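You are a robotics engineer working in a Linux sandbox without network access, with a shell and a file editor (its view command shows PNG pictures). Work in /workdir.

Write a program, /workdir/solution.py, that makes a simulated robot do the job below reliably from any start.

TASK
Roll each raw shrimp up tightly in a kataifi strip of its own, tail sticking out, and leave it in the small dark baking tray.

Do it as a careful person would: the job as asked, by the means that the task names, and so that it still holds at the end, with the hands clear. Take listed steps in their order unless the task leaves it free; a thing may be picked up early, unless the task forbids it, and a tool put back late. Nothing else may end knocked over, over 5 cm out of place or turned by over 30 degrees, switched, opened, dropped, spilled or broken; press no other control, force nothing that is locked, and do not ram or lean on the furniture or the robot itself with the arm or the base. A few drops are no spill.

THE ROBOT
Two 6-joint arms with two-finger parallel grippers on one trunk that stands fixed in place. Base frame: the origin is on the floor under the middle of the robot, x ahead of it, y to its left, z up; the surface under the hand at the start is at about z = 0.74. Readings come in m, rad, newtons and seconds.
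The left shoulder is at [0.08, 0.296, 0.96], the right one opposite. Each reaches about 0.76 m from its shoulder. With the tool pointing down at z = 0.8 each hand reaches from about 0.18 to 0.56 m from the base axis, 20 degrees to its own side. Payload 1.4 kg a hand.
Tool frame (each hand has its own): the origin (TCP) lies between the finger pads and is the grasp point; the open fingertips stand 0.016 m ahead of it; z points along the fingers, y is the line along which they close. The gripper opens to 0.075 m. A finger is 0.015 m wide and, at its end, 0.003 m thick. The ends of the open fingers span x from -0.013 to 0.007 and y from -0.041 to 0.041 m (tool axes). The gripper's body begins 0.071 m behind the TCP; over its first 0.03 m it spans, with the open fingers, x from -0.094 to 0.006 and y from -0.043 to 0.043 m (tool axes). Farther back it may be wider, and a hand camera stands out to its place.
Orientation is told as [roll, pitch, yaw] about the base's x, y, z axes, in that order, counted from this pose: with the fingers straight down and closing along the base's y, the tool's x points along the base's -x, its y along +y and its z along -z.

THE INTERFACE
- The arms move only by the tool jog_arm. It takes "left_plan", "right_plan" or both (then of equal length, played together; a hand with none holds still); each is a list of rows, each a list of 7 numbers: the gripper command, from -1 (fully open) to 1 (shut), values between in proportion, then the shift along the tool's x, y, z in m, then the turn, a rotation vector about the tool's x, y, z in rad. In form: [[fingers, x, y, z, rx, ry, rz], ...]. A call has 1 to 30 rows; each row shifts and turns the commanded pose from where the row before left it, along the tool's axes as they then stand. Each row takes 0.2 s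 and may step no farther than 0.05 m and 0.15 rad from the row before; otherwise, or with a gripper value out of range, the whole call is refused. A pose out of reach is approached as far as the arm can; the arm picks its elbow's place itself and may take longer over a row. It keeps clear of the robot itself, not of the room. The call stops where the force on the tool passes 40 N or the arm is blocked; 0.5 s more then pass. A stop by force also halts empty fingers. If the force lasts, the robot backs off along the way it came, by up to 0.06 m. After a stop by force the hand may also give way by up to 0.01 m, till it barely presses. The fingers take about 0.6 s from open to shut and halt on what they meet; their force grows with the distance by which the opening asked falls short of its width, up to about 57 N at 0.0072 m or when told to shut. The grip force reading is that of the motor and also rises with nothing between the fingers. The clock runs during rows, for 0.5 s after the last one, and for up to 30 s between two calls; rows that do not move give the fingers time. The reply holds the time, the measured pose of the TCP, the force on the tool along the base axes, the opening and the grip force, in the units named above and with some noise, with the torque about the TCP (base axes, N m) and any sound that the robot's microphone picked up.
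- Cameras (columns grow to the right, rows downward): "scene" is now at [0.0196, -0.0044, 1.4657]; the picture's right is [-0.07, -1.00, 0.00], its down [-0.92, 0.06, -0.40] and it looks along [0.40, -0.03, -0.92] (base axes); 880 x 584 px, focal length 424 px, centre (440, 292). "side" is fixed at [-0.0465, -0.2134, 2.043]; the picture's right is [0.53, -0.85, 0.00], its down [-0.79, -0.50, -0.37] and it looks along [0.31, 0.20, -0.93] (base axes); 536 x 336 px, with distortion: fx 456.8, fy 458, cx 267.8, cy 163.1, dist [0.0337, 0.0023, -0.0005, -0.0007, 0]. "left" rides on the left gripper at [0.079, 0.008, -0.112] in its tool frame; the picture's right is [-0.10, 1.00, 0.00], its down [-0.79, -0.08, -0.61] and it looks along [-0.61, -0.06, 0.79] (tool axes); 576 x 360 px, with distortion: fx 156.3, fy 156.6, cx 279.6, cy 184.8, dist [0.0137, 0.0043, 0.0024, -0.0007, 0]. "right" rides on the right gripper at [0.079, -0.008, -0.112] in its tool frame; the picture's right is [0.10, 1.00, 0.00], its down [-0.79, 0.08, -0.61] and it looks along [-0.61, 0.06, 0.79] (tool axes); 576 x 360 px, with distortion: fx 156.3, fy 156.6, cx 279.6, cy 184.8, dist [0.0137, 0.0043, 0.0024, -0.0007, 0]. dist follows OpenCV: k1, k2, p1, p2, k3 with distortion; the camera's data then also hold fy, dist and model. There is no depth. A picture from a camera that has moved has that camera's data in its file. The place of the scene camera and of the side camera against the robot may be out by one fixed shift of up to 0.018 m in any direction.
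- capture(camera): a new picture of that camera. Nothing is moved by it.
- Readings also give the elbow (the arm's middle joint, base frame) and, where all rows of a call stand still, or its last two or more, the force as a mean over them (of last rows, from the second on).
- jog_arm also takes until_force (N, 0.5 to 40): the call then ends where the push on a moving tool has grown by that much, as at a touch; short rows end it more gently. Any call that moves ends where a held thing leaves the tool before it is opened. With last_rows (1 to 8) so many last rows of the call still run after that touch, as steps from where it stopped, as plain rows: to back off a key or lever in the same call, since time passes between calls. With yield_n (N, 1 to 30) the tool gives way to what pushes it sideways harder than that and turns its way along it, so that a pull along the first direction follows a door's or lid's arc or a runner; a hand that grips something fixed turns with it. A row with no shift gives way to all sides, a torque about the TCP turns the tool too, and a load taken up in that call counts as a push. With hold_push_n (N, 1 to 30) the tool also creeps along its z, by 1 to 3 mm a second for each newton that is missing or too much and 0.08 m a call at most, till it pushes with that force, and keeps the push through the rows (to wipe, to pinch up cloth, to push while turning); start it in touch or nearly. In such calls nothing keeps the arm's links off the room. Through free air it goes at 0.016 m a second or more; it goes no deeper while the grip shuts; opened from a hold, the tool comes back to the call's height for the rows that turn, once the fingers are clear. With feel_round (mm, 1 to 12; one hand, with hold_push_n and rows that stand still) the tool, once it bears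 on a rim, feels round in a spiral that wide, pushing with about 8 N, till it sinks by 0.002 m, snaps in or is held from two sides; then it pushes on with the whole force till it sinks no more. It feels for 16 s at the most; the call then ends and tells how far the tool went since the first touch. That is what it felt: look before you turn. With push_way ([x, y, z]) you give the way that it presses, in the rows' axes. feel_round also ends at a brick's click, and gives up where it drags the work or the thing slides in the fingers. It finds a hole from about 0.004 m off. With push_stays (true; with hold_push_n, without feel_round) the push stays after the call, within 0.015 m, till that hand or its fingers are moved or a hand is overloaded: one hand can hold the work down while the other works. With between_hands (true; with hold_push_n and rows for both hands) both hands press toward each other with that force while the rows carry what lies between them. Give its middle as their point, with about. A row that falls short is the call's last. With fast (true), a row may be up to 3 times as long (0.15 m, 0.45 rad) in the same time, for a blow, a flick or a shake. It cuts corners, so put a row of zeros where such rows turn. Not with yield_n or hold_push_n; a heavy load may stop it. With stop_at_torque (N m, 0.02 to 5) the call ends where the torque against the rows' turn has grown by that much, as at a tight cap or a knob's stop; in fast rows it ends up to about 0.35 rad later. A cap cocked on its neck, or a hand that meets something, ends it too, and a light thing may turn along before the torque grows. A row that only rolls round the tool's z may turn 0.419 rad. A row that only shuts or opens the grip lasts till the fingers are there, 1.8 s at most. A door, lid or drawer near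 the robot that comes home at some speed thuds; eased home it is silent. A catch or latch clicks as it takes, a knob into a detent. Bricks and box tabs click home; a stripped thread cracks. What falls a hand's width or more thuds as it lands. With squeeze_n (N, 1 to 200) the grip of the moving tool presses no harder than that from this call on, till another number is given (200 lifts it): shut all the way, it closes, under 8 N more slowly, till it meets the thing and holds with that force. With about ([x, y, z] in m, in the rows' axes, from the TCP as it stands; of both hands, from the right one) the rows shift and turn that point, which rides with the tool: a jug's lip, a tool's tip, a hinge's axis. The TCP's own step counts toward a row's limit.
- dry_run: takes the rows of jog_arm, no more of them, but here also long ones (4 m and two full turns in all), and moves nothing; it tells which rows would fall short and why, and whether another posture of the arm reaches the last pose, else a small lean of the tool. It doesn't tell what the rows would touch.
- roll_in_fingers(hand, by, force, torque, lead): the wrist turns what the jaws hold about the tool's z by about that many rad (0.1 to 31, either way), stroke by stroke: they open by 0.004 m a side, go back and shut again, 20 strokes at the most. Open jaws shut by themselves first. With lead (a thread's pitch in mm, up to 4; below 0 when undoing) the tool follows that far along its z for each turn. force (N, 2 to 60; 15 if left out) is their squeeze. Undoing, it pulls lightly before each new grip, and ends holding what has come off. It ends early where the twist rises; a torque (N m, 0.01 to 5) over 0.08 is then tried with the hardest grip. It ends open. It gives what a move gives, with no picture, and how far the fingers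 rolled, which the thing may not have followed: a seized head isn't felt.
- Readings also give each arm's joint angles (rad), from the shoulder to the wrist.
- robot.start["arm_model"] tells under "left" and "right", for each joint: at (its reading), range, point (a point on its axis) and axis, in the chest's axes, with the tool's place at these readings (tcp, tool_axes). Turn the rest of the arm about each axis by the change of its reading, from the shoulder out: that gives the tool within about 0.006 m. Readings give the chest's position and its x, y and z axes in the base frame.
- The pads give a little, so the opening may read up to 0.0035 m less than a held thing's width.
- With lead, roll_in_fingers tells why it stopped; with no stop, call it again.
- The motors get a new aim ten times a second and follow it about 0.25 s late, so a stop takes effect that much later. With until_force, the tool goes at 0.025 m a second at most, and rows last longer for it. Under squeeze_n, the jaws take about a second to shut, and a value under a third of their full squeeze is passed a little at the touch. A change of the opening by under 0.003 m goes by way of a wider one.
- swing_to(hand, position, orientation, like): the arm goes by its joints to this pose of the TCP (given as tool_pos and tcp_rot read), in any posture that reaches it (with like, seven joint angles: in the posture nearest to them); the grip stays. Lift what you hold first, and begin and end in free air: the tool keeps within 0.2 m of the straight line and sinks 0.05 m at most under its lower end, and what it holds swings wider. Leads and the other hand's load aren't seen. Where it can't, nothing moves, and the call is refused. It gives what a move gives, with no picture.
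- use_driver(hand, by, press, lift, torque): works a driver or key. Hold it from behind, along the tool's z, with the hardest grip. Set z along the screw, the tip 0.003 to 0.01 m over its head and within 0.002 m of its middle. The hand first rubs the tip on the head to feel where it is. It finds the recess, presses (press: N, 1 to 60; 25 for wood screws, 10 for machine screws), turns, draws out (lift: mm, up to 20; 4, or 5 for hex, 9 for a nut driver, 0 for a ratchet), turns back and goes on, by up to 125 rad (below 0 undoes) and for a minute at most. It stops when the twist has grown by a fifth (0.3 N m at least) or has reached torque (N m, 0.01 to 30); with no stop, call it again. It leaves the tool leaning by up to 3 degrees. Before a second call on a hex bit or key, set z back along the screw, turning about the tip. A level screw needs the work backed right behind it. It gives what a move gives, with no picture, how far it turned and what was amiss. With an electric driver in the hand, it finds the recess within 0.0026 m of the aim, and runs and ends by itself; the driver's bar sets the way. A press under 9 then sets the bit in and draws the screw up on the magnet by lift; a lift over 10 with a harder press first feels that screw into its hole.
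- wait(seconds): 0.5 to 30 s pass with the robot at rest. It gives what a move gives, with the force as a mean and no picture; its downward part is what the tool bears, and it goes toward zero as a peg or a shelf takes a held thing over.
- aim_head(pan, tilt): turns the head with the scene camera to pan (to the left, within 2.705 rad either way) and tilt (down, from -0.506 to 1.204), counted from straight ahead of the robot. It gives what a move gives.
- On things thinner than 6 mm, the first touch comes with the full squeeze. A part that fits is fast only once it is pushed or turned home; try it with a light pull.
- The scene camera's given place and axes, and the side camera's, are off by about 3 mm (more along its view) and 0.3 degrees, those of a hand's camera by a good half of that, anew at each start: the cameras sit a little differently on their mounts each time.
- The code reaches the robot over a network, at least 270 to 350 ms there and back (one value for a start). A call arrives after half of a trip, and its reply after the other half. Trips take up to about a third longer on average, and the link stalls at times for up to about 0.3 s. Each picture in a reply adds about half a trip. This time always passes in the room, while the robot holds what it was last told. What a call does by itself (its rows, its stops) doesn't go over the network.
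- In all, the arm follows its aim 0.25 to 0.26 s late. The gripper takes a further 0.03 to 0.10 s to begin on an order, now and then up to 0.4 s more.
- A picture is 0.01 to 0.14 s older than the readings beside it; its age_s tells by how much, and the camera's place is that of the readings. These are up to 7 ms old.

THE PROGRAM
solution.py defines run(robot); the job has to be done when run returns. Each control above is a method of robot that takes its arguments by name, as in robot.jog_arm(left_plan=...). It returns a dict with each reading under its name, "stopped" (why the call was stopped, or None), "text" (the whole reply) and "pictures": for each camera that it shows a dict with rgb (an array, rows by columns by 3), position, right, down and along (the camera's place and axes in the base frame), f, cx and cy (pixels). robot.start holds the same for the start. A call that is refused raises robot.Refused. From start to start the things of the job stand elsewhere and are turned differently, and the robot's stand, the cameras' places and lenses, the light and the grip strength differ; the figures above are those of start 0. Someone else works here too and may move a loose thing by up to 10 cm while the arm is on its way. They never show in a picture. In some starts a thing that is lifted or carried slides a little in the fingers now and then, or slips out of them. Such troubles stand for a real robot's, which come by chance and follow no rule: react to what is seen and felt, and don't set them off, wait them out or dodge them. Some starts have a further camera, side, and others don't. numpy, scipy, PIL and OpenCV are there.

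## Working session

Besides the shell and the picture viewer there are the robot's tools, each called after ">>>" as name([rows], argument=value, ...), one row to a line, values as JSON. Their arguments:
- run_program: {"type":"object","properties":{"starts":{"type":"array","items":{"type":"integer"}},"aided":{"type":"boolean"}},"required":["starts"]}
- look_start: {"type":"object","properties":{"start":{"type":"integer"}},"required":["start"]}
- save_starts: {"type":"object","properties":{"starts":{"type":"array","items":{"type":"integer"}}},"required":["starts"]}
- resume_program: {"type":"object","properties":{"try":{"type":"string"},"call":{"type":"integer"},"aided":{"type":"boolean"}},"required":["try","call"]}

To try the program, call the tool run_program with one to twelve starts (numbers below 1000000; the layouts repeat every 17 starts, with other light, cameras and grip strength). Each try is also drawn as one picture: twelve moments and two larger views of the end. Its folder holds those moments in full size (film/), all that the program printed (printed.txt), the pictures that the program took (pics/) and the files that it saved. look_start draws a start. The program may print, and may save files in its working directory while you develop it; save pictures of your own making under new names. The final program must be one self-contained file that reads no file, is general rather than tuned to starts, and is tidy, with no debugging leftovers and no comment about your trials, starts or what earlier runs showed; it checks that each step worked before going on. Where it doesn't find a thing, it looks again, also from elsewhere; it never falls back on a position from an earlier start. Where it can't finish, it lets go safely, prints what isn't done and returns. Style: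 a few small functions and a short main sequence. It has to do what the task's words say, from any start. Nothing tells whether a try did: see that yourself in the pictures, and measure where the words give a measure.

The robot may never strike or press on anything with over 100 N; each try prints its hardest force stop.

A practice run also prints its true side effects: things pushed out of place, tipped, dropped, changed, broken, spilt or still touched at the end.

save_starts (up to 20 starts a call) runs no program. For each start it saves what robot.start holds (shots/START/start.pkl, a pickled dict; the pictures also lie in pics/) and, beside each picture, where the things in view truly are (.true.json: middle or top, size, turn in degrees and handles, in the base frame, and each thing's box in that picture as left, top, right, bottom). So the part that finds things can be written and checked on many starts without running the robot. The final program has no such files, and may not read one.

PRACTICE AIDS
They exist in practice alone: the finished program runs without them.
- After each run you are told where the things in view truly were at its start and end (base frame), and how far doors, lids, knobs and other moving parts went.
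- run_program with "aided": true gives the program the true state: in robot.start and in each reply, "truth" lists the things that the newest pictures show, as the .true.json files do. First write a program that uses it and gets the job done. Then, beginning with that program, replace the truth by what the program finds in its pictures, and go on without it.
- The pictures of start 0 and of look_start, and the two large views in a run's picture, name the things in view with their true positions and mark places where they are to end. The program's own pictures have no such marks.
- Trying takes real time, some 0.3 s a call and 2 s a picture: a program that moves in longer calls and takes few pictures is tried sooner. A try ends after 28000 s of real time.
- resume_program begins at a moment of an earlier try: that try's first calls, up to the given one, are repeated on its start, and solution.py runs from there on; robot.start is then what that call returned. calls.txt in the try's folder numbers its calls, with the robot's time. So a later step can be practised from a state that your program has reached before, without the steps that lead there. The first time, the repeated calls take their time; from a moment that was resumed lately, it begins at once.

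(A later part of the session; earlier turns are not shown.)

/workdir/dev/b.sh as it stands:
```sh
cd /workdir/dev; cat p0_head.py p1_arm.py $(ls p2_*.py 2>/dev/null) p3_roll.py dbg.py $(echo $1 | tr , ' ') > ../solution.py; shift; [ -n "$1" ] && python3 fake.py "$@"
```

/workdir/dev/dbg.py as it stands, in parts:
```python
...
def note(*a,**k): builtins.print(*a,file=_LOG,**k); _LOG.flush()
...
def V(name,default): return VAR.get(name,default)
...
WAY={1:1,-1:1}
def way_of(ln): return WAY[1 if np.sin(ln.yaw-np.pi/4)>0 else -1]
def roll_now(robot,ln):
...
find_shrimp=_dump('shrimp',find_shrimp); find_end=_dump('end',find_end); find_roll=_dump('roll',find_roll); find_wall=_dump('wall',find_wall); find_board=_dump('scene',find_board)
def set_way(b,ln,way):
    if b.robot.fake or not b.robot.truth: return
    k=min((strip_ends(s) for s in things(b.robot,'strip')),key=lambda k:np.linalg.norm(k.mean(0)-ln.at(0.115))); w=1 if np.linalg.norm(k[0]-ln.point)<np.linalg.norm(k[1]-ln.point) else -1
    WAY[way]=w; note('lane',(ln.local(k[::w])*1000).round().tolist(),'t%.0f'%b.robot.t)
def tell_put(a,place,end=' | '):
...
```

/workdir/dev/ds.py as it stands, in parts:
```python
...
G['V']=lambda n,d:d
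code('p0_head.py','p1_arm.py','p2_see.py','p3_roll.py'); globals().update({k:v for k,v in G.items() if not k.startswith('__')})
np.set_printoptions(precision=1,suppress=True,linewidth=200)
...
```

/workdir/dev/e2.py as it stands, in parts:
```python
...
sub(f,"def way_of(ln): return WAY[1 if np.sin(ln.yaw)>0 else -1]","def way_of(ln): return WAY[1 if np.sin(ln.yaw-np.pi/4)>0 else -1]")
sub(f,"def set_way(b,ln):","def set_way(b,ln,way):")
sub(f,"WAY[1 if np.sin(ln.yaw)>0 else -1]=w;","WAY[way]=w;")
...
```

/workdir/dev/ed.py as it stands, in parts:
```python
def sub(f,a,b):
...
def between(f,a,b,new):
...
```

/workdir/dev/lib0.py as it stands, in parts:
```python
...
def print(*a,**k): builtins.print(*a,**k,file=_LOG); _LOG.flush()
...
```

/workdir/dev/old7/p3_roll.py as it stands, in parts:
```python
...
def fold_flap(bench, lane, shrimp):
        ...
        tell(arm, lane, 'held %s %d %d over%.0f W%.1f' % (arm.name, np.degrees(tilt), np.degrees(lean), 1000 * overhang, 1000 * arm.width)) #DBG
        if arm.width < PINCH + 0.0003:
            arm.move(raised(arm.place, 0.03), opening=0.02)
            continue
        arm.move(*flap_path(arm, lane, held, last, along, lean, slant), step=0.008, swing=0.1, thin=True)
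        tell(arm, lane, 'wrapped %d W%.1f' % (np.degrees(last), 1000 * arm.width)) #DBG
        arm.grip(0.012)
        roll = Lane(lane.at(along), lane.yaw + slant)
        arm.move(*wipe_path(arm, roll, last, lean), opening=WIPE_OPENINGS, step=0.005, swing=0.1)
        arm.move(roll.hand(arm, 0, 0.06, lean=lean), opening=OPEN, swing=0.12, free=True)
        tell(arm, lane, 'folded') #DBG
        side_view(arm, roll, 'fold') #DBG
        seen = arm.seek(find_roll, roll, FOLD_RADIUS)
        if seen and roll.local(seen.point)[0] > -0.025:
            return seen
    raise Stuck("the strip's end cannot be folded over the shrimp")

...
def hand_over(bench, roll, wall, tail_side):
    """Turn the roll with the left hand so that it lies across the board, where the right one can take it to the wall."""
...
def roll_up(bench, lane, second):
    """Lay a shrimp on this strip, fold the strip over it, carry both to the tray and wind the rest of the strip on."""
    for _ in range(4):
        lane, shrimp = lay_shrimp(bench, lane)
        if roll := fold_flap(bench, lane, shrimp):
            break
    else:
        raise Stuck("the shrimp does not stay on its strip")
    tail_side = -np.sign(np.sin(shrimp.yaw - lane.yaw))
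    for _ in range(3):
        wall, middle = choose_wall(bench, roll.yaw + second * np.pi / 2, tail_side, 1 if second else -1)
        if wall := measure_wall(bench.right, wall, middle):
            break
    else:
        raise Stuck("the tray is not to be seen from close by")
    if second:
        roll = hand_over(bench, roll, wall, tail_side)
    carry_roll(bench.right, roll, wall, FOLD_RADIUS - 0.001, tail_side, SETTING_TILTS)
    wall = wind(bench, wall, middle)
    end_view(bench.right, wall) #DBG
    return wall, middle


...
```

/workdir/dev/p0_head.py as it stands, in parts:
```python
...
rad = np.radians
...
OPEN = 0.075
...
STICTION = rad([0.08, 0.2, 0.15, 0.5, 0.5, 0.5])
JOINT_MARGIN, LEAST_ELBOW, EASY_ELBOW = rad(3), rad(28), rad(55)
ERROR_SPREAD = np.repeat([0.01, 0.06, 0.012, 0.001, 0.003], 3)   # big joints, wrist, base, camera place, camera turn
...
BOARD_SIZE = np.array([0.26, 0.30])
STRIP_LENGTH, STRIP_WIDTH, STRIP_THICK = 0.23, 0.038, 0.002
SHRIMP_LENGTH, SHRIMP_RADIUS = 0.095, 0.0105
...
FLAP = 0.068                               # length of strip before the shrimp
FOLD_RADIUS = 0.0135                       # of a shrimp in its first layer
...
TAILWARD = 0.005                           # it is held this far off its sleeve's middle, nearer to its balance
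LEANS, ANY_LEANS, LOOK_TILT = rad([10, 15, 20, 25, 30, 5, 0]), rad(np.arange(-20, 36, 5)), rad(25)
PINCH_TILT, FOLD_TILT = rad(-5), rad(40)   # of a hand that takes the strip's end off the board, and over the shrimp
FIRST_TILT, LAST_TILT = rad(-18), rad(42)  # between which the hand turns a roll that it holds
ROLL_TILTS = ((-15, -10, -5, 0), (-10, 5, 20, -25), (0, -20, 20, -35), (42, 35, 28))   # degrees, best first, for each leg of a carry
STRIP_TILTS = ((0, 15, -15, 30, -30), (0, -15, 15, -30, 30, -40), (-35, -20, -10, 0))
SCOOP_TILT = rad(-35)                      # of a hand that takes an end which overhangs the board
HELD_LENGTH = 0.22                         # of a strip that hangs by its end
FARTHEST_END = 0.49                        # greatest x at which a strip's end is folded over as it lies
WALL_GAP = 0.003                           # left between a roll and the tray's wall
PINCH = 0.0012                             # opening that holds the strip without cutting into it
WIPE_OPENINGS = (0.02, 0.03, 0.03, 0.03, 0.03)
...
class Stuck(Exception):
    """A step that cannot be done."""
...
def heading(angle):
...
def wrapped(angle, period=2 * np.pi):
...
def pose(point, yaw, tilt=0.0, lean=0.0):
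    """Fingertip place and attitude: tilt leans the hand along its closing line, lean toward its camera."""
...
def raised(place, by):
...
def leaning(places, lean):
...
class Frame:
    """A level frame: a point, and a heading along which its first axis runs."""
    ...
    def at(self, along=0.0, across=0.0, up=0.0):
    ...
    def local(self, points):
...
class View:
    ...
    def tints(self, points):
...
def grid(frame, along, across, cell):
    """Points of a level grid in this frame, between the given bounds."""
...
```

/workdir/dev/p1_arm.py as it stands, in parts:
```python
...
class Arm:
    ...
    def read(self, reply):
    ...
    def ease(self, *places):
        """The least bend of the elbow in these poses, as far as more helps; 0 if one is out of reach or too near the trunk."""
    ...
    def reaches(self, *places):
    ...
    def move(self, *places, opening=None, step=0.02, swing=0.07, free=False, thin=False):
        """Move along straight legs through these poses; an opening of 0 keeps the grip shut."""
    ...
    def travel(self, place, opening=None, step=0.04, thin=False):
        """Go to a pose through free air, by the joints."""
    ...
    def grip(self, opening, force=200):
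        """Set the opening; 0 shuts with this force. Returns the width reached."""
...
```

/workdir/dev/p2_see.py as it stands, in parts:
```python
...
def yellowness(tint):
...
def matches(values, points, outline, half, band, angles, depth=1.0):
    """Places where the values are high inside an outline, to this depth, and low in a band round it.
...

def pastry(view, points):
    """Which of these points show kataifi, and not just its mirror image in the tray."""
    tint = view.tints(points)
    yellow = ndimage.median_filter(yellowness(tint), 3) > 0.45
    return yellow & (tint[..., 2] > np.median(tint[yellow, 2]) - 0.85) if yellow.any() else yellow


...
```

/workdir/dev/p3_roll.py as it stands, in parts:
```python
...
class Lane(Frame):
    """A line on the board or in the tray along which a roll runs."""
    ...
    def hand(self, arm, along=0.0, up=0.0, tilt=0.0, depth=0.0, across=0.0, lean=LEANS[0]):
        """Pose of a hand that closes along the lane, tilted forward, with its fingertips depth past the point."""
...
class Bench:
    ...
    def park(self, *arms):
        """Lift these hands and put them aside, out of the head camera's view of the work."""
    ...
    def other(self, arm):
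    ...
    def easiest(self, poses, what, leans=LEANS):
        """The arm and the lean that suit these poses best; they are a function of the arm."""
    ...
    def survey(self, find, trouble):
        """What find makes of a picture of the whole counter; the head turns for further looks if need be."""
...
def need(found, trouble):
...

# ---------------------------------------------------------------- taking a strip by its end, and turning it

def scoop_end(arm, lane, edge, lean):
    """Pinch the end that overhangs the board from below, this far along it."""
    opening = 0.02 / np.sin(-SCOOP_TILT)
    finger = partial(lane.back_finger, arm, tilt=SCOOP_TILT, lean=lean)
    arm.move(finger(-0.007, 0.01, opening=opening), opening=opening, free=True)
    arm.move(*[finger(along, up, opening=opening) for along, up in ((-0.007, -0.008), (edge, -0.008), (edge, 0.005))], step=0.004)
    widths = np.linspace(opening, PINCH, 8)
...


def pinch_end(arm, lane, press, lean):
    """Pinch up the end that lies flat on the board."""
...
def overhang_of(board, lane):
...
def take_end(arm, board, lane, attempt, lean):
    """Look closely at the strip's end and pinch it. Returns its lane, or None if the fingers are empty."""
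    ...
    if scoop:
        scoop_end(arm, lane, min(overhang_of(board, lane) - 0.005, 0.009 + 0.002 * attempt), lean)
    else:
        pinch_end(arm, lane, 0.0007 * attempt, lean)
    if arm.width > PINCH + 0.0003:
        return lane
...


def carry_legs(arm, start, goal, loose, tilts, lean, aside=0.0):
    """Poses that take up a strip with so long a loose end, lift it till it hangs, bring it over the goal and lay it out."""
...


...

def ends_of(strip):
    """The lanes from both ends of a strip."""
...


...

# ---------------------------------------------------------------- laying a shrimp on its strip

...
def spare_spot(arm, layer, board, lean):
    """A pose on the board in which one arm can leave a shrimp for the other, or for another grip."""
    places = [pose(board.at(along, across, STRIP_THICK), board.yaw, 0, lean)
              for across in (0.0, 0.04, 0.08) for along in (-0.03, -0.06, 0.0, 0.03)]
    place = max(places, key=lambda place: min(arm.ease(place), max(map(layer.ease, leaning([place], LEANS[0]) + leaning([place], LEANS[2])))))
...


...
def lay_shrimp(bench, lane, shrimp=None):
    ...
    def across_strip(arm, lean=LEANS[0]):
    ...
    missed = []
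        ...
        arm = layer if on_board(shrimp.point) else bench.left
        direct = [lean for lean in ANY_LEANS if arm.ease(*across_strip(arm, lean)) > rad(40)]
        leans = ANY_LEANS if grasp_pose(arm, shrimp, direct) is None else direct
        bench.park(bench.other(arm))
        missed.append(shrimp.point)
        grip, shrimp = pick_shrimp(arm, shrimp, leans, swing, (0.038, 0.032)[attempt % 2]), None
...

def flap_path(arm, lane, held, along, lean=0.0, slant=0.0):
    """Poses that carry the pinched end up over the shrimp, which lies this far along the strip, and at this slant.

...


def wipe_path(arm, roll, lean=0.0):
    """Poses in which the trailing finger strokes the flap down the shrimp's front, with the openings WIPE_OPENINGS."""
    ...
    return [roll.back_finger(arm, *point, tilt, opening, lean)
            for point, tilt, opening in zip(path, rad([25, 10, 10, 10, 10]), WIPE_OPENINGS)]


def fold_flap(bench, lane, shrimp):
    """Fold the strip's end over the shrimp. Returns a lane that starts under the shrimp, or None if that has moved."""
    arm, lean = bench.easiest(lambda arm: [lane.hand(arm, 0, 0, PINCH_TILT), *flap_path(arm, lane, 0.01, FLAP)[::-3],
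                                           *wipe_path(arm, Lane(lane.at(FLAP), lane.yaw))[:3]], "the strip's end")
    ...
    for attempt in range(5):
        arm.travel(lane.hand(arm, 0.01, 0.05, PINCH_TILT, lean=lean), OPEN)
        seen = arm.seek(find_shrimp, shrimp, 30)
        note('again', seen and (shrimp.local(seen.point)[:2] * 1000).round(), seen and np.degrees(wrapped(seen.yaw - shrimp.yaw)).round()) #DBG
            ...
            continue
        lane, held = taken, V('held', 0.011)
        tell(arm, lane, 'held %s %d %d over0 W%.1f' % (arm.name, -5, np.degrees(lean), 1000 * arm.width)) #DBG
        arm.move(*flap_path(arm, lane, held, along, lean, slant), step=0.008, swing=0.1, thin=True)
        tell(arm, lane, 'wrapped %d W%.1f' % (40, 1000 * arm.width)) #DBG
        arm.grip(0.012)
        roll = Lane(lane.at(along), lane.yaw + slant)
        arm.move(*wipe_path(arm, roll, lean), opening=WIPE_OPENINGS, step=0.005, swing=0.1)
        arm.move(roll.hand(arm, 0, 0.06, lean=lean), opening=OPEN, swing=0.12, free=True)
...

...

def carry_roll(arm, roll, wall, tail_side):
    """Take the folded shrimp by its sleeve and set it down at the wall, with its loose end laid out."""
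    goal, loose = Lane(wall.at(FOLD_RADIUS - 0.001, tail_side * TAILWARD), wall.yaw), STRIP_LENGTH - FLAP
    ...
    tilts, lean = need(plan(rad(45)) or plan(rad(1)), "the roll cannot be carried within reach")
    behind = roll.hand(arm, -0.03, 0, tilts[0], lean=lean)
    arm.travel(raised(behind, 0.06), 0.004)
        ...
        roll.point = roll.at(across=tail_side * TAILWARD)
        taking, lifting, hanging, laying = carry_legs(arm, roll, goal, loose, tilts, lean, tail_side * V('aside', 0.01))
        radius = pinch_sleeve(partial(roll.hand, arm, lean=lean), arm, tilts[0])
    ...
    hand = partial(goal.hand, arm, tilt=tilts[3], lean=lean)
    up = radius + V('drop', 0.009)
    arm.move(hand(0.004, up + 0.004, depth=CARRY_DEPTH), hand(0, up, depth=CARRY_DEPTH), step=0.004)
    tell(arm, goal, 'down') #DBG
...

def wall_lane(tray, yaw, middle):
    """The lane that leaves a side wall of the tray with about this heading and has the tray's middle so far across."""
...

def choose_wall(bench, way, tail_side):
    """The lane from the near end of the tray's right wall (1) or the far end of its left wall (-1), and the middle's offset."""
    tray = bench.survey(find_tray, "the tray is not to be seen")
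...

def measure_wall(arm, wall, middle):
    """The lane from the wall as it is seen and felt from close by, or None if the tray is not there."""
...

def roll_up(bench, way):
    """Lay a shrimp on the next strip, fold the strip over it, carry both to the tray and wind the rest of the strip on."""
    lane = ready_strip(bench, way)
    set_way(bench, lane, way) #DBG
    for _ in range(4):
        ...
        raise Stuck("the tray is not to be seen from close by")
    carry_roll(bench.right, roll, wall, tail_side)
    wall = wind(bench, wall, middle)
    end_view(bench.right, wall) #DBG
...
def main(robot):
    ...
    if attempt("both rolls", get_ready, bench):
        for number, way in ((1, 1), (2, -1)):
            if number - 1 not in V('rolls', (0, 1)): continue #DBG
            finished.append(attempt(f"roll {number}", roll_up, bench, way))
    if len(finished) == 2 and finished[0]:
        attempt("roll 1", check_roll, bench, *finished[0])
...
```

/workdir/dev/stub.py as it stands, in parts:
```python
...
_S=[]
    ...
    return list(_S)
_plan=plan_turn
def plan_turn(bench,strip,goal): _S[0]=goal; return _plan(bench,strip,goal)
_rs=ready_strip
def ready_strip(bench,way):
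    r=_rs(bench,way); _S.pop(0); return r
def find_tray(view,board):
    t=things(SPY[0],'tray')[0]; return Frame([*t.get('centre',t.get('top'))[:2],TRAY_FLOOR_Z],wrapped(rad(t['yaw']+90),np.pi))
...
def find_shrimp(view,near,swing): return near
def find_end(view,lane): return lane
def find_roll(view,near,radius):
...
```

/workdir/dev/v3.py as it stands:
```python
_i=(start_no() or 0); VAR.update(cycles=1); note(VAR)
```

```bash
cd /workdir/dev; cat > pin.py <<'E'
import sys,glob,re,numpy as np
def end(l):
    m=re.search(r'tip(-?\d+),(-?\d+) s(-?\d+),(-?\d+),(-?\d+) y(-?\d+) a(\d+) r(\d+) o(-?\d+) L(-?\d+)',l)
    if not m: return None
    t0,t1,s0,s1,s2,y,a,r,o,L=map(int,m.groups()); a=np.radians(a)
    return np.array([t0,t1]),np.array([s0-r*np.sin(a),s2-r*np.cos(a)]),np.array([s0,s2]),np.degrees(a),r,L
rows=[]
for run in sys.argv[1:]:
    for d in sorted(glob.glob(f'/workdir/runs/{run}_start*')):
        cur=None; laid=None; fl=''
        for l in open(d+'/log.txt'):
            if l.startswith('laid'): laid=end(l)
            if l.startswith('pinch floor'): fl=l.split()[-1]
            if l.startswith('held'):
                m=re.match(r'held (\w)\w+ (-?\d+) (-?\d+) over(-?\d+) W([\d.]+)',l); e=end(l); cur=None
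                if m and e and laid and m[2]=='-5':
                    off=laid[1][0]
                    cur=['%-7s %s%2s f%4s W%s'%(d.split('/')[-1].replace('start',''),m[1],m[3],fl,m[5]),'off%3.0f tip%3d,%d end%3.0f,%2.0f ds%2.0f'%(off,*e[0],e[1][0]-off,e[1][1],e[2][0]-laid[2][0])]; rows.append(cur)
            elif cur and l.startswith('wrapped') and (e:=end(l)): cur.append('end-tip %3.0f,%3.0f ds%2.0f'%(e[1][0]-off-e[0][0],e[1][1]-e[0][1],e[2][0]-laid[2][0]))
            elif cur and l.startswith('folded') and (e:=end(l)): cur.append('f%d/%d/%d'%(e[3],e[4],e[5]))
            elif cur and l.startswith('c w'):
                m=re.search(r'z(\d+) a(\d+) L(-?\d+)',l)
                if m: cur.append('k%.0f'%(230-int(m[3])-int(m[2])/57.3*11.5))
                cur=None
for r in rows: print(' | '.join(r))
E
python3 pin.py 040 047 048
```

```text
040_51  r 5 f-0.5 W1.5 | off 11 tip 10,3 end  1, 2 ds-2 | end-tip  -7,  5 ds 1 | f254/20/156 | k24
040_51  l 5 f-1.1 W1.4 | off  8 tip  9,2 end  5, 5 ds-1 | end-tip  -1, -3 ds 0 | f272/17/156 | k29
040_56  r 5 f-0.7 W1.6 | off 11 tip 10,2 end  3, 2 ds 1 | end-tip  -0, -7 ds 1 | f287/20/158 | k18
040_56  r20 f 0.8 W3.5 | off 10 tip 13,6 end  4, 3 ds 3 | end-tip   1,  1 ds 3 | f260/20/158 | k23
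040_59  r 5 f-0.5 W1.7 | off 11 tip  9,3 end  2, 8 ds-1 | end-tip   3,  3 ds 2 | f280/27/156 | k20
040_59  r14 f 2.1 W0.0 | off 11 tip  9,7 end  1, 2 ds 1
040_60  r 5 f-1.4 W1.6 | off 10 tip 11,2 end  4, 7 ds 0 | end-tip   3, -2 ds 0 | f270/23/161 | k10
040_64  l10 f 1.4 W0.0 | off 19 tip  9,4 end-25, 0 ds-25
040_64  l10 f 1.8 W2.2 | off 19 tip 12,6 end  6, 4 ds-2 | end-tip  -4, -2 ds11 | f230/19/157 | k42
040_64  l 5 f-0.3 W1.9 | off 14 tip 10,4 end  5,11 ds 0 | end-tip   3,  2 ds 2 | f162/16/157
040_65  r 5 f-0.9 W1.8 | off 11 tip 11,2 end  5, 4 ds 0 | end-tip   2,  5 ds 2 | f287/25/152 | k26
040_65  l 5 f-1.8 W1.5 | off  8 tip 10,1 end  6, 8 ds 2 | end-tip   4,  1 ds 1 | f271/24/154 | k21
040_67  r 5 f-0.1 W1.6 | off  8 tip 11,3 end  0, 7 ds-2 | end-tip   1,  3 ds-1 | f276/24/158 | k22
040_67  l 5 f-1.4 W0.0 | off  6 tip 10,2 end  3, 2 ds 0
040_67  l 5 f-2.1 W1.6 | off  6 tip 10,2 end  5, 7 ds-8 | end-tip   3,  4 ds 2 | f268/27/156 | k27
047_13  l10 f-4.9 W0.0 | off -1 tip 30,2 end 10, 1 ds10
047_13  l10 f 1.8 W3.1 | off -1 tip  2,15 end 19, 1 ds19 | end-tip  -1, -3 ds34 | f94/35/98
047_13  l 5 f-0.4 W2.0 | off -2 tip  9,2 end  8,12 ds 1 | end-tip  -1, -0 ds 1 | f286/19/162 | k32
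047_17  r 5 f-0.3 W2.3 | off 13 tip  9,2 end -2, 3 ds-3 | end-tip  -3, -4 ds-3 | f237/11/160 | k13
047_17  l 5 f-1.2 W1.9 | off  9 tip 11,2 end  5, 1 ds-1 | end-tip  -6,  1 ds 2 | f263/22/162 | k33
047_20  r 5 f-1.5 W2.4 | off 14 tip  8,2 end -3, 5 ds-4 | end-tip  -4,  2 ds-2 | f283/18/163 | k10
047_20  l 5 f-2.5 W0.0 | off 11 tip  9,2 end  4, 5 ds 0
047_20  l 5 f-2.2 W2.0 | off 11 tip 10,2 end  6, 5 ds-2 | end-tip  -1, -2 ds-2 | f261/16/164 | k15
047_21  r 5 f-1.6 W2.1 | off -1 tip 10,2 end  6, 6 ds 0 | end-tip  -0, -1 ds 0 | f270/16/162 | k18
047_21  l 5 f 0.5 W1.9 | off -3 tip  8,3 end  3, 3 ds-1 | end-tip  -2,  2 ds 0 | f273/19/160 | k17
047_27  r 5 f-0.7 W2.1 | off 12 tip 10,2 end  7, 8 ds 1 | end-tip   5,  3 ds 1 | f275/17/161 | k14
047_27  l 5 f-2.6 W1.9 | off 10 tip 11,1 end  4, 1 ds 0 | end-tip  -1, -8 ds 1 | f278/15/160 | k14
047_5   r 5 f-0.9 W2.2 | off  0 tip 11,2 end  6,10 ds 1 | end-tip   3,  2 ds 1 | f280/17/162 | k17
047_5   r20 f 0.4 W0.5 | off  2 tip 10,7 end  6, 3 ds 2
047_5   r20 f 0.2 W1.9 | off  2 tip 10,6 end  6, 9 ds 1 | end-tip   1,  4 ds 2 | f300/21/154 | k21
047_8   r 5 f 0.1 W2.2 | off  9 tip  7,3 end  2, 2 ds-1 | end-tip  -8, -9 ds-2 | f180/9/165 | k20
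047_8   r14 f 2.0 W2.2 | off  7 tip  9,6 end  1, 5 ds 1 | end-tip  -1,  1 ds 2 | f282/20/163 | k20
047_9   r 5 f-1.2 W2.2 | off  0 tip  9,2 end  4,10 ds 0 | end-tip   2,  2 ds 0 | f292/16/162 | k15
047_9   l10 f-4.0 W2.2 | off -6 tip  9,9 end  1,10 ds-10 | end-tip  -8, -4 ds48 | f115/114/90 | k194
048_25  r 5 f-0.8 W2.2 | off -3 tip  9,3 end  4, 7 ds-1 | end-tip   2, -3 ds-1 | f275/16/163 | k11
048_25  r14 f 0.9 W2.2 | off -2 tip  9,5 end  3, 7 ds-1 | end-tip  -4,  1 ds 0 | f275/19/166 | k17
048_26  r 5 f-1.0 W1.8 | off -1 tip 11,2 end  4, 9 ds-1 | end-tip  -1,  6 ds 1 | f286/19/161 | k12
048_26  l10 f 6.4 W0.0 | off -5 tip  9,15 end  8, 1 ds 8
048_26  l10 f-0.6 W0.0 | off -5 tip 10,4 end  5, 1 ds 2
048_26  l10 f-6.5 W1.3 | off -5 tip 18,-1 end  4, 3 ds 0
048_26  l10 f-41.9 W22.1 | off -5 tip 62,-60 end 13, 3 ds 6 | end-tip -25,-70 ds 6 | f84/62/162
048_26  l10 f31.8 W0.0 | off -5 tip  5,45 end  1, 3 ds-38 | k195
048_30  l10 f 2.3 W1.9 | off 12 tip  8,10 end 16, 7 ds 5 | end-tip  -5,  2 ds 5 | f221/17/160
048_30  l 5 f-0.3 W2.2 | off  8 tip  9,3 end  6,14 ds 0 | end-tip  -2,  3 ds 2 | f131/18/161
048_34  r 5 f-0.7 W2.0 | off  1 tip  8,3 end  3, 5 ds-4 | end-tip  -7, -3 ds-2 | f267/20/160 | k21
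048_34  l 5 f-0.6 W2.2 | off -1 tip  9,3 end  1, 1 ds-1 | end-tip  -8,  6 ds-1 | f286/18/160 | k18
048_51  r 5 f-0.0 W2.4 | off  9 tip 10,3 end  2, 1 ds-1 | end-tip  -3, -2 ds 1 | f284/15/159 | k16
048_51  l 5 f-1.7 W2.4 | off  8 tip  8,2 end  5, 2 ds 0 | end-tip  -2, -8 ds 1 | f268/15/162 | k19
```

```bash
cd /workdir/dev; mkdir -p old8; cp p0_head.py p1_arm.py p2_see.py p3_roll.py dbg.py stub.py old8/; cat > e3.py <<'E'
from ed import *
f='p3_roll.py'
sub(f,"# ---------------------------------------------------------------- taking a strip by its end, and turning it","# ---------------------------------------------------------------- taking a strip by its end")
sub(f,'''def scoop_end(arm, lane, edge, lean):''','''def scoop_end(arm, lane, edge, lean):''')
sub(f,'''        scoop_end(arm, lane, min(overhang_of(board, lane) - 0.005, 0.009 + 0.002 * attempt), lean)''','''        lane.held = min(overhang_of(board, lane) - 0.005, V('edge', 0.007) + 0.002 * attempt)
        scoop_end(arm, lane, lane.held, lean)''')
sub(f,'''        pinch_end(arm, lane, 0.0007 * attempt, lean)
    if arm.width''','''        lane.held = 0.011
        pinch_end(arm, lane, 0.0007 * attempt, lean)
    if arm.width''')
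s=open(f).read(); i=s.index("def carry_legs"); j=s.index("def ends_of"); legs=s[i:j]
between(f,"def carry_legs","# ---------------------------------------------------------------- laying",'''def draw_near(bench, near, by):
    """Take the strip by its near end and draw it so far toward the robot."""
    arm, lean = bench.easiest(lambda arm: [near.hand(arm, 0, 0, SCOOP_TILT)], "the strip's near end", np.sort(LEANS)[1:])
    for attempt in range(4):
        if end := take_end(arm, bench.board, near, attempt, lean):
            goals = [end.hand(arm, 0.025 - by, 0.06, tilt, lean=lean) for tilt in (SCOOP_TILT, rad(-20), 0)]
            goal = max(goals, key=arm.ease)
            note('draw', arm.name, 'by %.0f W%.1f' % (1000 * by, 1000 * arm.width), np.degrees(goal[3:]).round()) #DBG
            arm.move(end.hand(arm, 0.01, 0.035, SCOOP_TILT, lean=lean), goal, step=0.01, thin=True)
            arm.grip(0.03)
            arm.move(raised(goal, 0.05), free=True)
            return
    raise Stuck("the strip's near end cannot be taken")


def ready_strip(bench):
    """The lane from the far end of the rightmost strip, which is first drawn near if that end lies too far off."""
    strip = bench.survey(find_strips, "no strip is to be seen")[0]
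    yaw = wrapped(strip.yaw, np.pi)
    near, far = (Lane(strip.point - way * STRIP_LENGTH / 2 * heading(yaw), yaw + (way < 0) * np.pi) for way in (1, -1))
    by = min(far.point[0] - EASY_END, bench.board.local(far.point)[0] + BOARD_SIZE[0] / 2 - FLAP - 0.032)
    if by < 0.03 or not any(arm.reaches(near.hand(arm, 0, 0, SCOOP_TILT, lean=rad(5))) for arm in (bench.left, bench.right)):
        return far
    if not V('draw', 1): return near #DBG
    draw_near(bench, near, by)
    lane = bench.survey(lambda view, _: find_end(view, Lane(far.at(by / 2), far.yaw), by / 2 + 0.03), "the strip's end is not to be seen")
    note('drawn', (far.local(lane.point)[:2] * 1000).round()) #DBG
    return lane


''')
sub(f,"def carry_roll(arm, roll, wall, tail_side):",'''def carry_legs(arm, roll, goal, tilts, lean, aside=0.0):
    """Poses that take a roll, lift it till its loose end hangs, bring it over the goal, and lay that end out."""
    start, end = partial(roll.hand, arm, lean=lean), partial(goal.hand, arm, lean=lean)
    loose = STRIP_LENGTH - FLAP
    return ([start(-0.03, 0, tilts[0]), start(-0.03, 0.06, tilts[0]), start(0.02, 0.05, tilts[0])],
            [start(0.03, loose + 0.025, tilts[1])],
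            [end(loose + 0.03, loose + 0.04, tilts[2], across=aside)],
            [end(0.055, 0.045, tilts[3], across=aside / 4), end(0.014, 0.025, tilts[3]), end(0, 0.013, tilts[3])])


def plan_carry(arm, roll, goal, last_tilts):
    """The tilts for the four legs and the lean with which the arm best carries this roll, or None."""
    for least, lean in product(rad([42, 1]), LEANS):
        tilts = []
        for leg, choices in enumerate((*CARRY_TILTS, last_tilts)):
            easy = (tilt for tilt in rad(choices) if arm.ease(*carry_legs(arm, roll, goal, [tilt] * 4, lean)[leg]) > least)
            tilts.append(next(easy, None))
            if tilts[-1] is None:
                break
        else:
            return tilts, lean


def carry_roll(arm, roll, goal, tail_side, last_tilts):''')
between(f,'''    """Take the folded shrimp by its sleeve and set it down at the wall''',"    behind = roll.hand",'''    """Take the folded shrimp by its sleeve and set it down at the start of the goal lane, with its loose end laid out."""
    goal = Lane(goal.at(across=tail_side * TAILWARD), goal.yaw)
    tilts, lean = need(plan_carry(arm, roll, goal, last_tilts), "the roll cannot be carried within reach")
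''')
sub(f,"carry_legs(arm, roll, goal, loose, tilts, lean, tail_side","carry_legs(arm, roll, goal, tilts, lean, tail_side")
sub(f,"    up = radius + V('drop', 0.009)\n","    up = radius + 0.003 + 0.009 * abs(np.sin(tilts[3]))\n")
sub(f,"def wall_lane",'''def hand_over(bench, roll, seat, tail_side):
    """Turn the roll with the left hand so that it lies across the board, where the right one can take it to its seat."""
    left, right, board = bench.left, bench.right, bench.board
    yaw = wrapped(roll.yaw + np.pi / 2)
    goals = [Lane(board.at(max(-0.06, 0.33 - board.point[0])) - back * heading(yaw), yaw) for back in (0.02, 0.05, 0.08, -0.01, -0.04)]

    def strain(goal):
        plans = plan_carry(left, roll, goal, PASSING_TILTS), plan_carry(right, goal, seat, SETTING_TILTS)
        return np.inf if None in plans else sum(max(lean, LEANS[0]) for _, lean in plans) + plans[1][0][0] - plans[1][0][3]

    goal = min(goals, key=strain)
    bench.park(right)
    carry_roll(left, roll, goal, tail_side, PASSING_TILTS)
    bench.park(left)
    return goal


def wall_lane''')
o=open('old7/p3_roll.py').read()
between(f,"def choose_wall","def measure_wall",o[o.index("def choose_wall"):o.index("def measure_wall")])
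sub(f,"def roll_up(bench, way):","def roll_up(bench, second):")
sub(f,"    lane = ready_strip(bench, way)\n    set_way(bench, lane, way) #DBG","    lane = ready_strip(bench)\n    set_way(bench, lane) #DBG")
sub(f,"choose_wall(bench, way, tail_side)\n","choose_wall(bench, roll.yaw + second * np.pi / 2, tail_side, 1 if second else -1)\n")
sub(f,"    carry_roll(bench.right, roll, wall, tail_side)\n",'''    seat = Lane(wall.at(FOLD_RADIUS - 0.001), wall.yaw)
    if second:
        roll = hand_over(bench, roll, seat, tail_side)
    carry_roll(bench.right, roll, seat, tail_side, SETTING_TILTS)
''')
between(f,"        for number, way in","    if len(finished) == 2",'''        for second in (0, 1):
            if second not in V('rolls', (0, 1)): continue #DBG
            finished.append(attempt(f"roll {second + 1}", roll_up, bench, second))
''')
# fold: either end
between(f,"def flap_path","def wipe_path",'''def flap_path(arm, lane, held, along, last=FOLD_TILT, lean=0.0, slant=0.0):
    """Poses that carry the pinched end up over the shrimp, which lies this far along the strip, and at this slant.

    They end before the strip would be creased outward at the fingertips."""
    radius, path = SHRIMP_RADIUS + STRIP_THICK / 2, []
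    angles = np.linspace(rad(25), np.clip(rad(105) + last, rad(120), rad(135)), 11)
    for angle, tilt in zip(angles, np.r_[PINCH_TILT, np.linspace(PINCH_TILT, last, 10)]):
        free = along - held - radius * angle - V('taut', 0.002)
        ahead = along - radius * np.sin(angle) - free * np.cos(angle)
        path.append(lane.hand(arm, ahead, radius * (1 - np.cos(angle)) + free * np.sin(angle) + 0.003,
                              tilt, 0, slant * (ahead - held), lean))
    return path


''')
sub(f,"def wipe_path(arm, roll, lean=0.0):","def wipe_path(arm, roll, last=FOLD_TILT, lean=0.0):")
sub(f,"rad([25, 10, 10, 10, 10])","np.minimum(last, rad([25, 10, 10, 10, 10]))")
between(f,"    arm, lean = bench.easiest(lambda arm: [lane.hand(arm, 0, 0, PINCH_TILT)","    bench.park(bench.other(arm))\n    along, slant",'''    first = SCOOP_TILT if overhang_of(bench.board, lane) > 0 else PINCH_TILT

    def poses(arm, last=FOLD_TILT):
        return [lane.hand(arm, 0, 0, first), *flap_path(arm, lane, 0.01, FLAP, last)[::-3], *wipe_path(arm, Lane(lane.at(FLAP), lane.yaw), last)[:3]]

    last = next((last for last in rad([40, 30, 20, 10, 0]) if first == PINCH_TILT or any(arm.ease(*leaning(poses(arm, last), lean)) > rad(42) for arm in (bench.left, bench.right) for lean in rad([5, 10]))), 0) #DBG
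    arm, lean = bench.easiest(partial(poses, last=last), "the strip's end", np.sort(LEANS)[1:])
''')
sub(f,"        arm.travel(lane.hand(arm, 0.01, 0.05, PINCH_TILT, lean=lean), OPEN)\n        seen","        arm.travel(lane.hand(arm, 0.01, 0.05, first, lean=lean), OPEN)\n        seen")
sub(f,"lane, held = taken, V('held', 0.011)","lane, held = taken, taken.held + (first < PINCH_TILT) * V('slack', 0.003)")
sub(f,"(arm.name, -5, np.degrees(lean), 1000 * arm.width))","(arm.name, round(np.degrees(first)), round(np.degrees(lean)), 1000 * arm.width))")
sub(f,"flap_path(arm, lane, held, along, lean, slant)","flap_path(arm, lane, held, along, last, lean, slant)")
sub(f,"% (40, 1000 * arm.width))","% (round(np.degrees(last)), 1000 * arm.width))")
sub(f,"wipe_path(arm, roll, lean), opening","wipe_path(arm, roll, last, lean), opening")
sub(f,"direct = [lean for lean in ANY_LEANS if arm.ease(*across_strip(arm, lean)) > rad(40)]","direct = [lean for lean in ANY_LEANS[ANY_LEANS < rad(26)] if arm.ease(*across_strip(arm, lean)) > rad(35)]")
sub(f,'''pose(board.at(along, across, STRIP_THICK), board.yaw, 0, lean)
              for across in (0.0, 0.04, 0.08) for along in (-0.03, -0.06, 0.0, 0.03)]''','''pose(board.at(along, across), board.yaw, 0, lean) for across in (0.0, 0.115) for along in (-0.06, -0.03, 0.0, 0.03)]''')
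f='p0_head.py'
between(f,"ROLL_TILTS =","WALL_GAP",'''SCOOP_TILT = rad(-35)                      # of a hand that takes an end which overhangs the board
CARRY_TILTS = ((-15, -10, -5, 0), (-15, 0, 20, -30), (0, -20, 20, -35))   # degrees, best first: to take, lift and carry a roll
PASSING_TILTS, SETTING_TILTS = (-10, 5, 20), (42, 35, 28)                 # and to set it on the board, or at the tray's wall
EASY_END = 0.43                            # x at which a strip's far end is easily worked on
''')
sub(f,"rad(3), rad(28), rad(55)","rad(3), rad(28), rad(48)")
f='p2_see.py'
between(f,"def find_end","def pastry",'''def find_end(view, lane, reach=0.035):
    """The lane, moved to where the end of its strip lies within this reach along it, or None."""
    points = grid(Frame(lane.at(up=STRIP_THICK), lane.yaw), (-0.035 - reach, 0.035 + reach), (-0.06, 0.06), 0.001)
    found = matches(yellowness(view.tints(points)), points, end_outline, 0.04, 0.008, lane.yaw + rad(np.arange(-6, 7, 2)))
    return next((Lane(end.at(up=-STRIP_THICK), lane.yaw) for score, end in found
                 if score > 0.4 and np.all(np.abs(lane.local(end.point)[:2]) < [reach, 0.035])), None)


''')
f='dbg.py'
sub(f,"def way_of(ln): return WAY[1 if np.sin(ln.yaw-np.pi/4)>0 else -1]","def way_of(ln): return WAY[1]")
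sub(f,"def set_way(b,ln,way):","def set_way(b,ln):")
sub(f,"WAY[way]=w;","WAY[1]=w;")
f='stub.py'
between(f,"_plan=plan_turn","def find_tray",'''_rs=ready_strip
def ready_strip(bench):
    r=_rs(bench); _S.pop(0); return r
''')
sub(f,"def find_end(view,lane): return lane","def find_end(view,lane,reach=0): return Lane(lane.at(max(reach-0.03,0)),lane.yaw)")
sub('fake.py','"turn"','"draw ","wrapped"')
E
python3 e3.py; for d in 1 0; do echo "_i=(start_no() or 0); VAR.update(cycles=5,draw=$d); note(VAR)" > v3.py; sh b.sh v3.py,stub.py $([ $d = 1 ] && seq 0 16 || echo 1 2 6 7 11 12 15) 2>&1 | sed 's/over0 W20//g; s/z[-0-9]* w250 w250//g; s/W20//g; s/wrapped/w/g; s/held //g; s/  */ /g'; done
```

```text
== 0 time 354 p L [-34 0 10] |R -5 5 |w 40 |c R [-15 0 0 42 10]|p L [-76 0 10] |L -5 5 |w 40 |c L [-15 0 -35 -10 10]|c R [-15 0 0 42 10] 
== 1 time 405 draw L by 113 [-89 -35 5]|p L [-88 0 15] |R -5 5 |w 40 |c R [-15 0 0 42 10]|draw L by 114 [-89 -35 5]|p L [46 0 10] |L -5 10 |w 40 |c L [-15 -15 -35 -10 30]|c R [ 0 20 0 42 15] 
== 2 time 434 draw L by 114 [-93 -35 5]|p L [17 0 10] |p R [-3 0 10] 10 |R -5 5 |w 40 |c R [-15 0 0 42 10]|draw L by 114 [-92 -35 5]|p L [44 20 15] |R -5 5 |w 40 |c L [-15 -15 -35 -10 30]|c R [-10 0 -35 42 10] 
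== 3 time 361 p L [-41 0 -5] |R -5 5 |w 40 |c R [-15 0 0 42 10]|p L [96 0 10] |L -5 5 |w 40 |c L [-15 0 -20 -10 10]|c R [-15 0 0 42 10] 
== 4 time 362 p L [-66 0 10] |R -5 5 |w 40 |c R [-15 0 0 42 10]|p L [90 0 10] |L -5 5 |w 40 |c L [-15 0 -35 -10 10]|c R [-15 0 0 42 10] 
== 5 time 366 p L [-42 0 20] |R -5 5 |w 40 |c R [-15 0 0 42 10]|p L [73 0 10] |R -5 25 |w 40 |c L [ 0 0 -35 -10 10]|c R [-15 0 0 42 10] 
== 6 time 376 p L [86 0 10] |p R [ 2 0 10] 10 |R -5 5 |w 40 |c R [-15 0 0 42 10]|p L [-100 0 10] |L -5 30 |w 40 |c L [ 0 20 -35 -10 10]|c R [-15 0 0 42 10] 
== 7 time 409 draw L by 113 [-94 -35 5]|p L [-45 0 20] |R -5 5 |w 40 |c R [-15 -15 0 42 10]|draw L by 114 [-94 -35 5]|p L [22 0 10] |R -5 5 |w 40 |c L [-15 0 -35 -10 15]|c R [ -5 0 -35 42 10] 
== 8 time 352 p L [37 0 25] |R -5 5 |w 40 |c R [-15 0 0 42 10]|p L [-122 0 10] |L -5 25 |w 40 |c L [ 0 0 -35 -10 10]|c R [-15 -15 0 42 10] 
== 9 time 359 p L [-91 0 25] |R -5 5 |w 40 |c R [-15 0 0 42 10]|p L [84 0 10] |L -5 25 |w 40 |c L [ 0 0 -35 -10 10]|c R [-15 0 0 42 10] 
== 10 time 362 p L [-62 0 15] |R -5 5 |w 40 |c R [-15 0 0 42 10]|p L [-107 0 10] |L -5 5 |w 40 |c L [-15 0 -35 -10 10]|c R [-15 -15 0 42 10] 
== 11 time 404 draw L by 94 [-80 -35 5]|p L [-66 0 15] |R -5 5 |w 40 |c R [-15 0 0 42 10]|draw R by 72 [101 35 5]|p L [19 0 10] |L -5 5 |w 40 |c L [-15 0 -35 -10 10]|c R [-15 0 0 42 10] 
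== 12 time 398 draw L by 97 [-90 -35 5]|p L [-96 0 10] |L -5 5 |w 40 |c R [-5 0 0 42 10]|draw L by 98 [-90 -35 5]|p L [56 0 10] |L -5 5 |w 40 |c L [-15 -15 -35 -10 10]|c R [ 0 0 0 42 15] 
== 13 time 345 p L [-42 0 10] |L -5 10 |w 40 |c R [ 0 20 0 42 10]|p L [-85 0 10] |L -5 5 |w 40 |c L [-15 0 -20 -10 10]|c R [-5 0 0 42 10] 
== 14 time 363 p L [-36 0 10] |R -5 5 |w 40 |c R [-15 0 0 42 10]|p L [113 0 10] |L -5 5 |w 40 |c L [-15 0 -35 -10 10]|c R [-15 -15 0 42 10] 
== 15 time 413 draw L by 112 [-88 -35 5]|p L [48 0 10] |R -5 5 |w 40 |c R [-15 0 0 42 10]|draw L by 109 [-88 -35 5]|p L [66 10 15] |L -5 5 |w 40 |c L [-15 -15 -35 -10 15]|c R [-10 0 -35 42 10] 
== 16 time 361 p L [101 0 10] |R -5 5 |w 40 |c R [-15 -15 0 42 10]|p L [-69 0 10] |L -5 5 |w 40 |c L [-15 -15 -35 -10 10]|c R [-15 0 0 42 10] 
== 1 time 365 p L [-88 0 20] |R -35 10 |w 10 |c R [-15 -15 0 42 10]|p L [46 0 10] |L -35 5 |w 0 |c L [-15 -15 0 5 10]|c R [-15 -15 -20 42 10] 
== 2 time 392 p L [17 0 10] |p R [-3 0 10] 10 |R -35 5 |w 20 |c R [-15 -15 0 42 10]|p L [44 20 15] |R -35 10 |w 10 |c L [-15 -30 20 20 10]|c R [-15 -15 0 42 10] 
== 6 time 376 p L [86 0 10] |p R [ 2 0 10] 10 |R -5 5 |w 40 |c R [-15 0 0 42 10]|p L [-100 0 10] |L -5 30 |w 40 |c L [ 0 20 -35 -10 10]|c R [-15 0 0 42 10] 
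== 7 time 366 p L [-45 0 20] |R -35 10 |w 30 |c R [-15 -15 0 42 10]|p L [22 0 10] |R -35 10 |w 10 |c L [-15 -15 0 5 10]|c R [-15 -15 0 42 10] 
== 11 time 368 p L [-66 0 15] |R -35 5 |w 20 |c R [-15 -15 0 42 10]|p L [19 0 10] |R -35 10 |w 20 |c L [-15 -15 0 5 10]|c R [-15 -15 0 42 10] 
== 12 time 355 p L [-96 0 10] |L -35 5 |w 20 |c R [-15 -15 0 42 10]|p L [56 0 10] |L -35 5 |w 30 |c L [-15 -15 0 -10 10]|c R [-15 -30 -20 42 10] 
== 15 time 372 p L [48 0 10] |R -35 5 |w 20 |c R [-15 -15 0 42 10]|p L [66 10 15] |L -35 5 |w 20 |c L [-15 -15 0 -10 10]|FAR l [ 1 -2 -0] [0 0 0]|c R [-15 -15 -35 42 10] 
```

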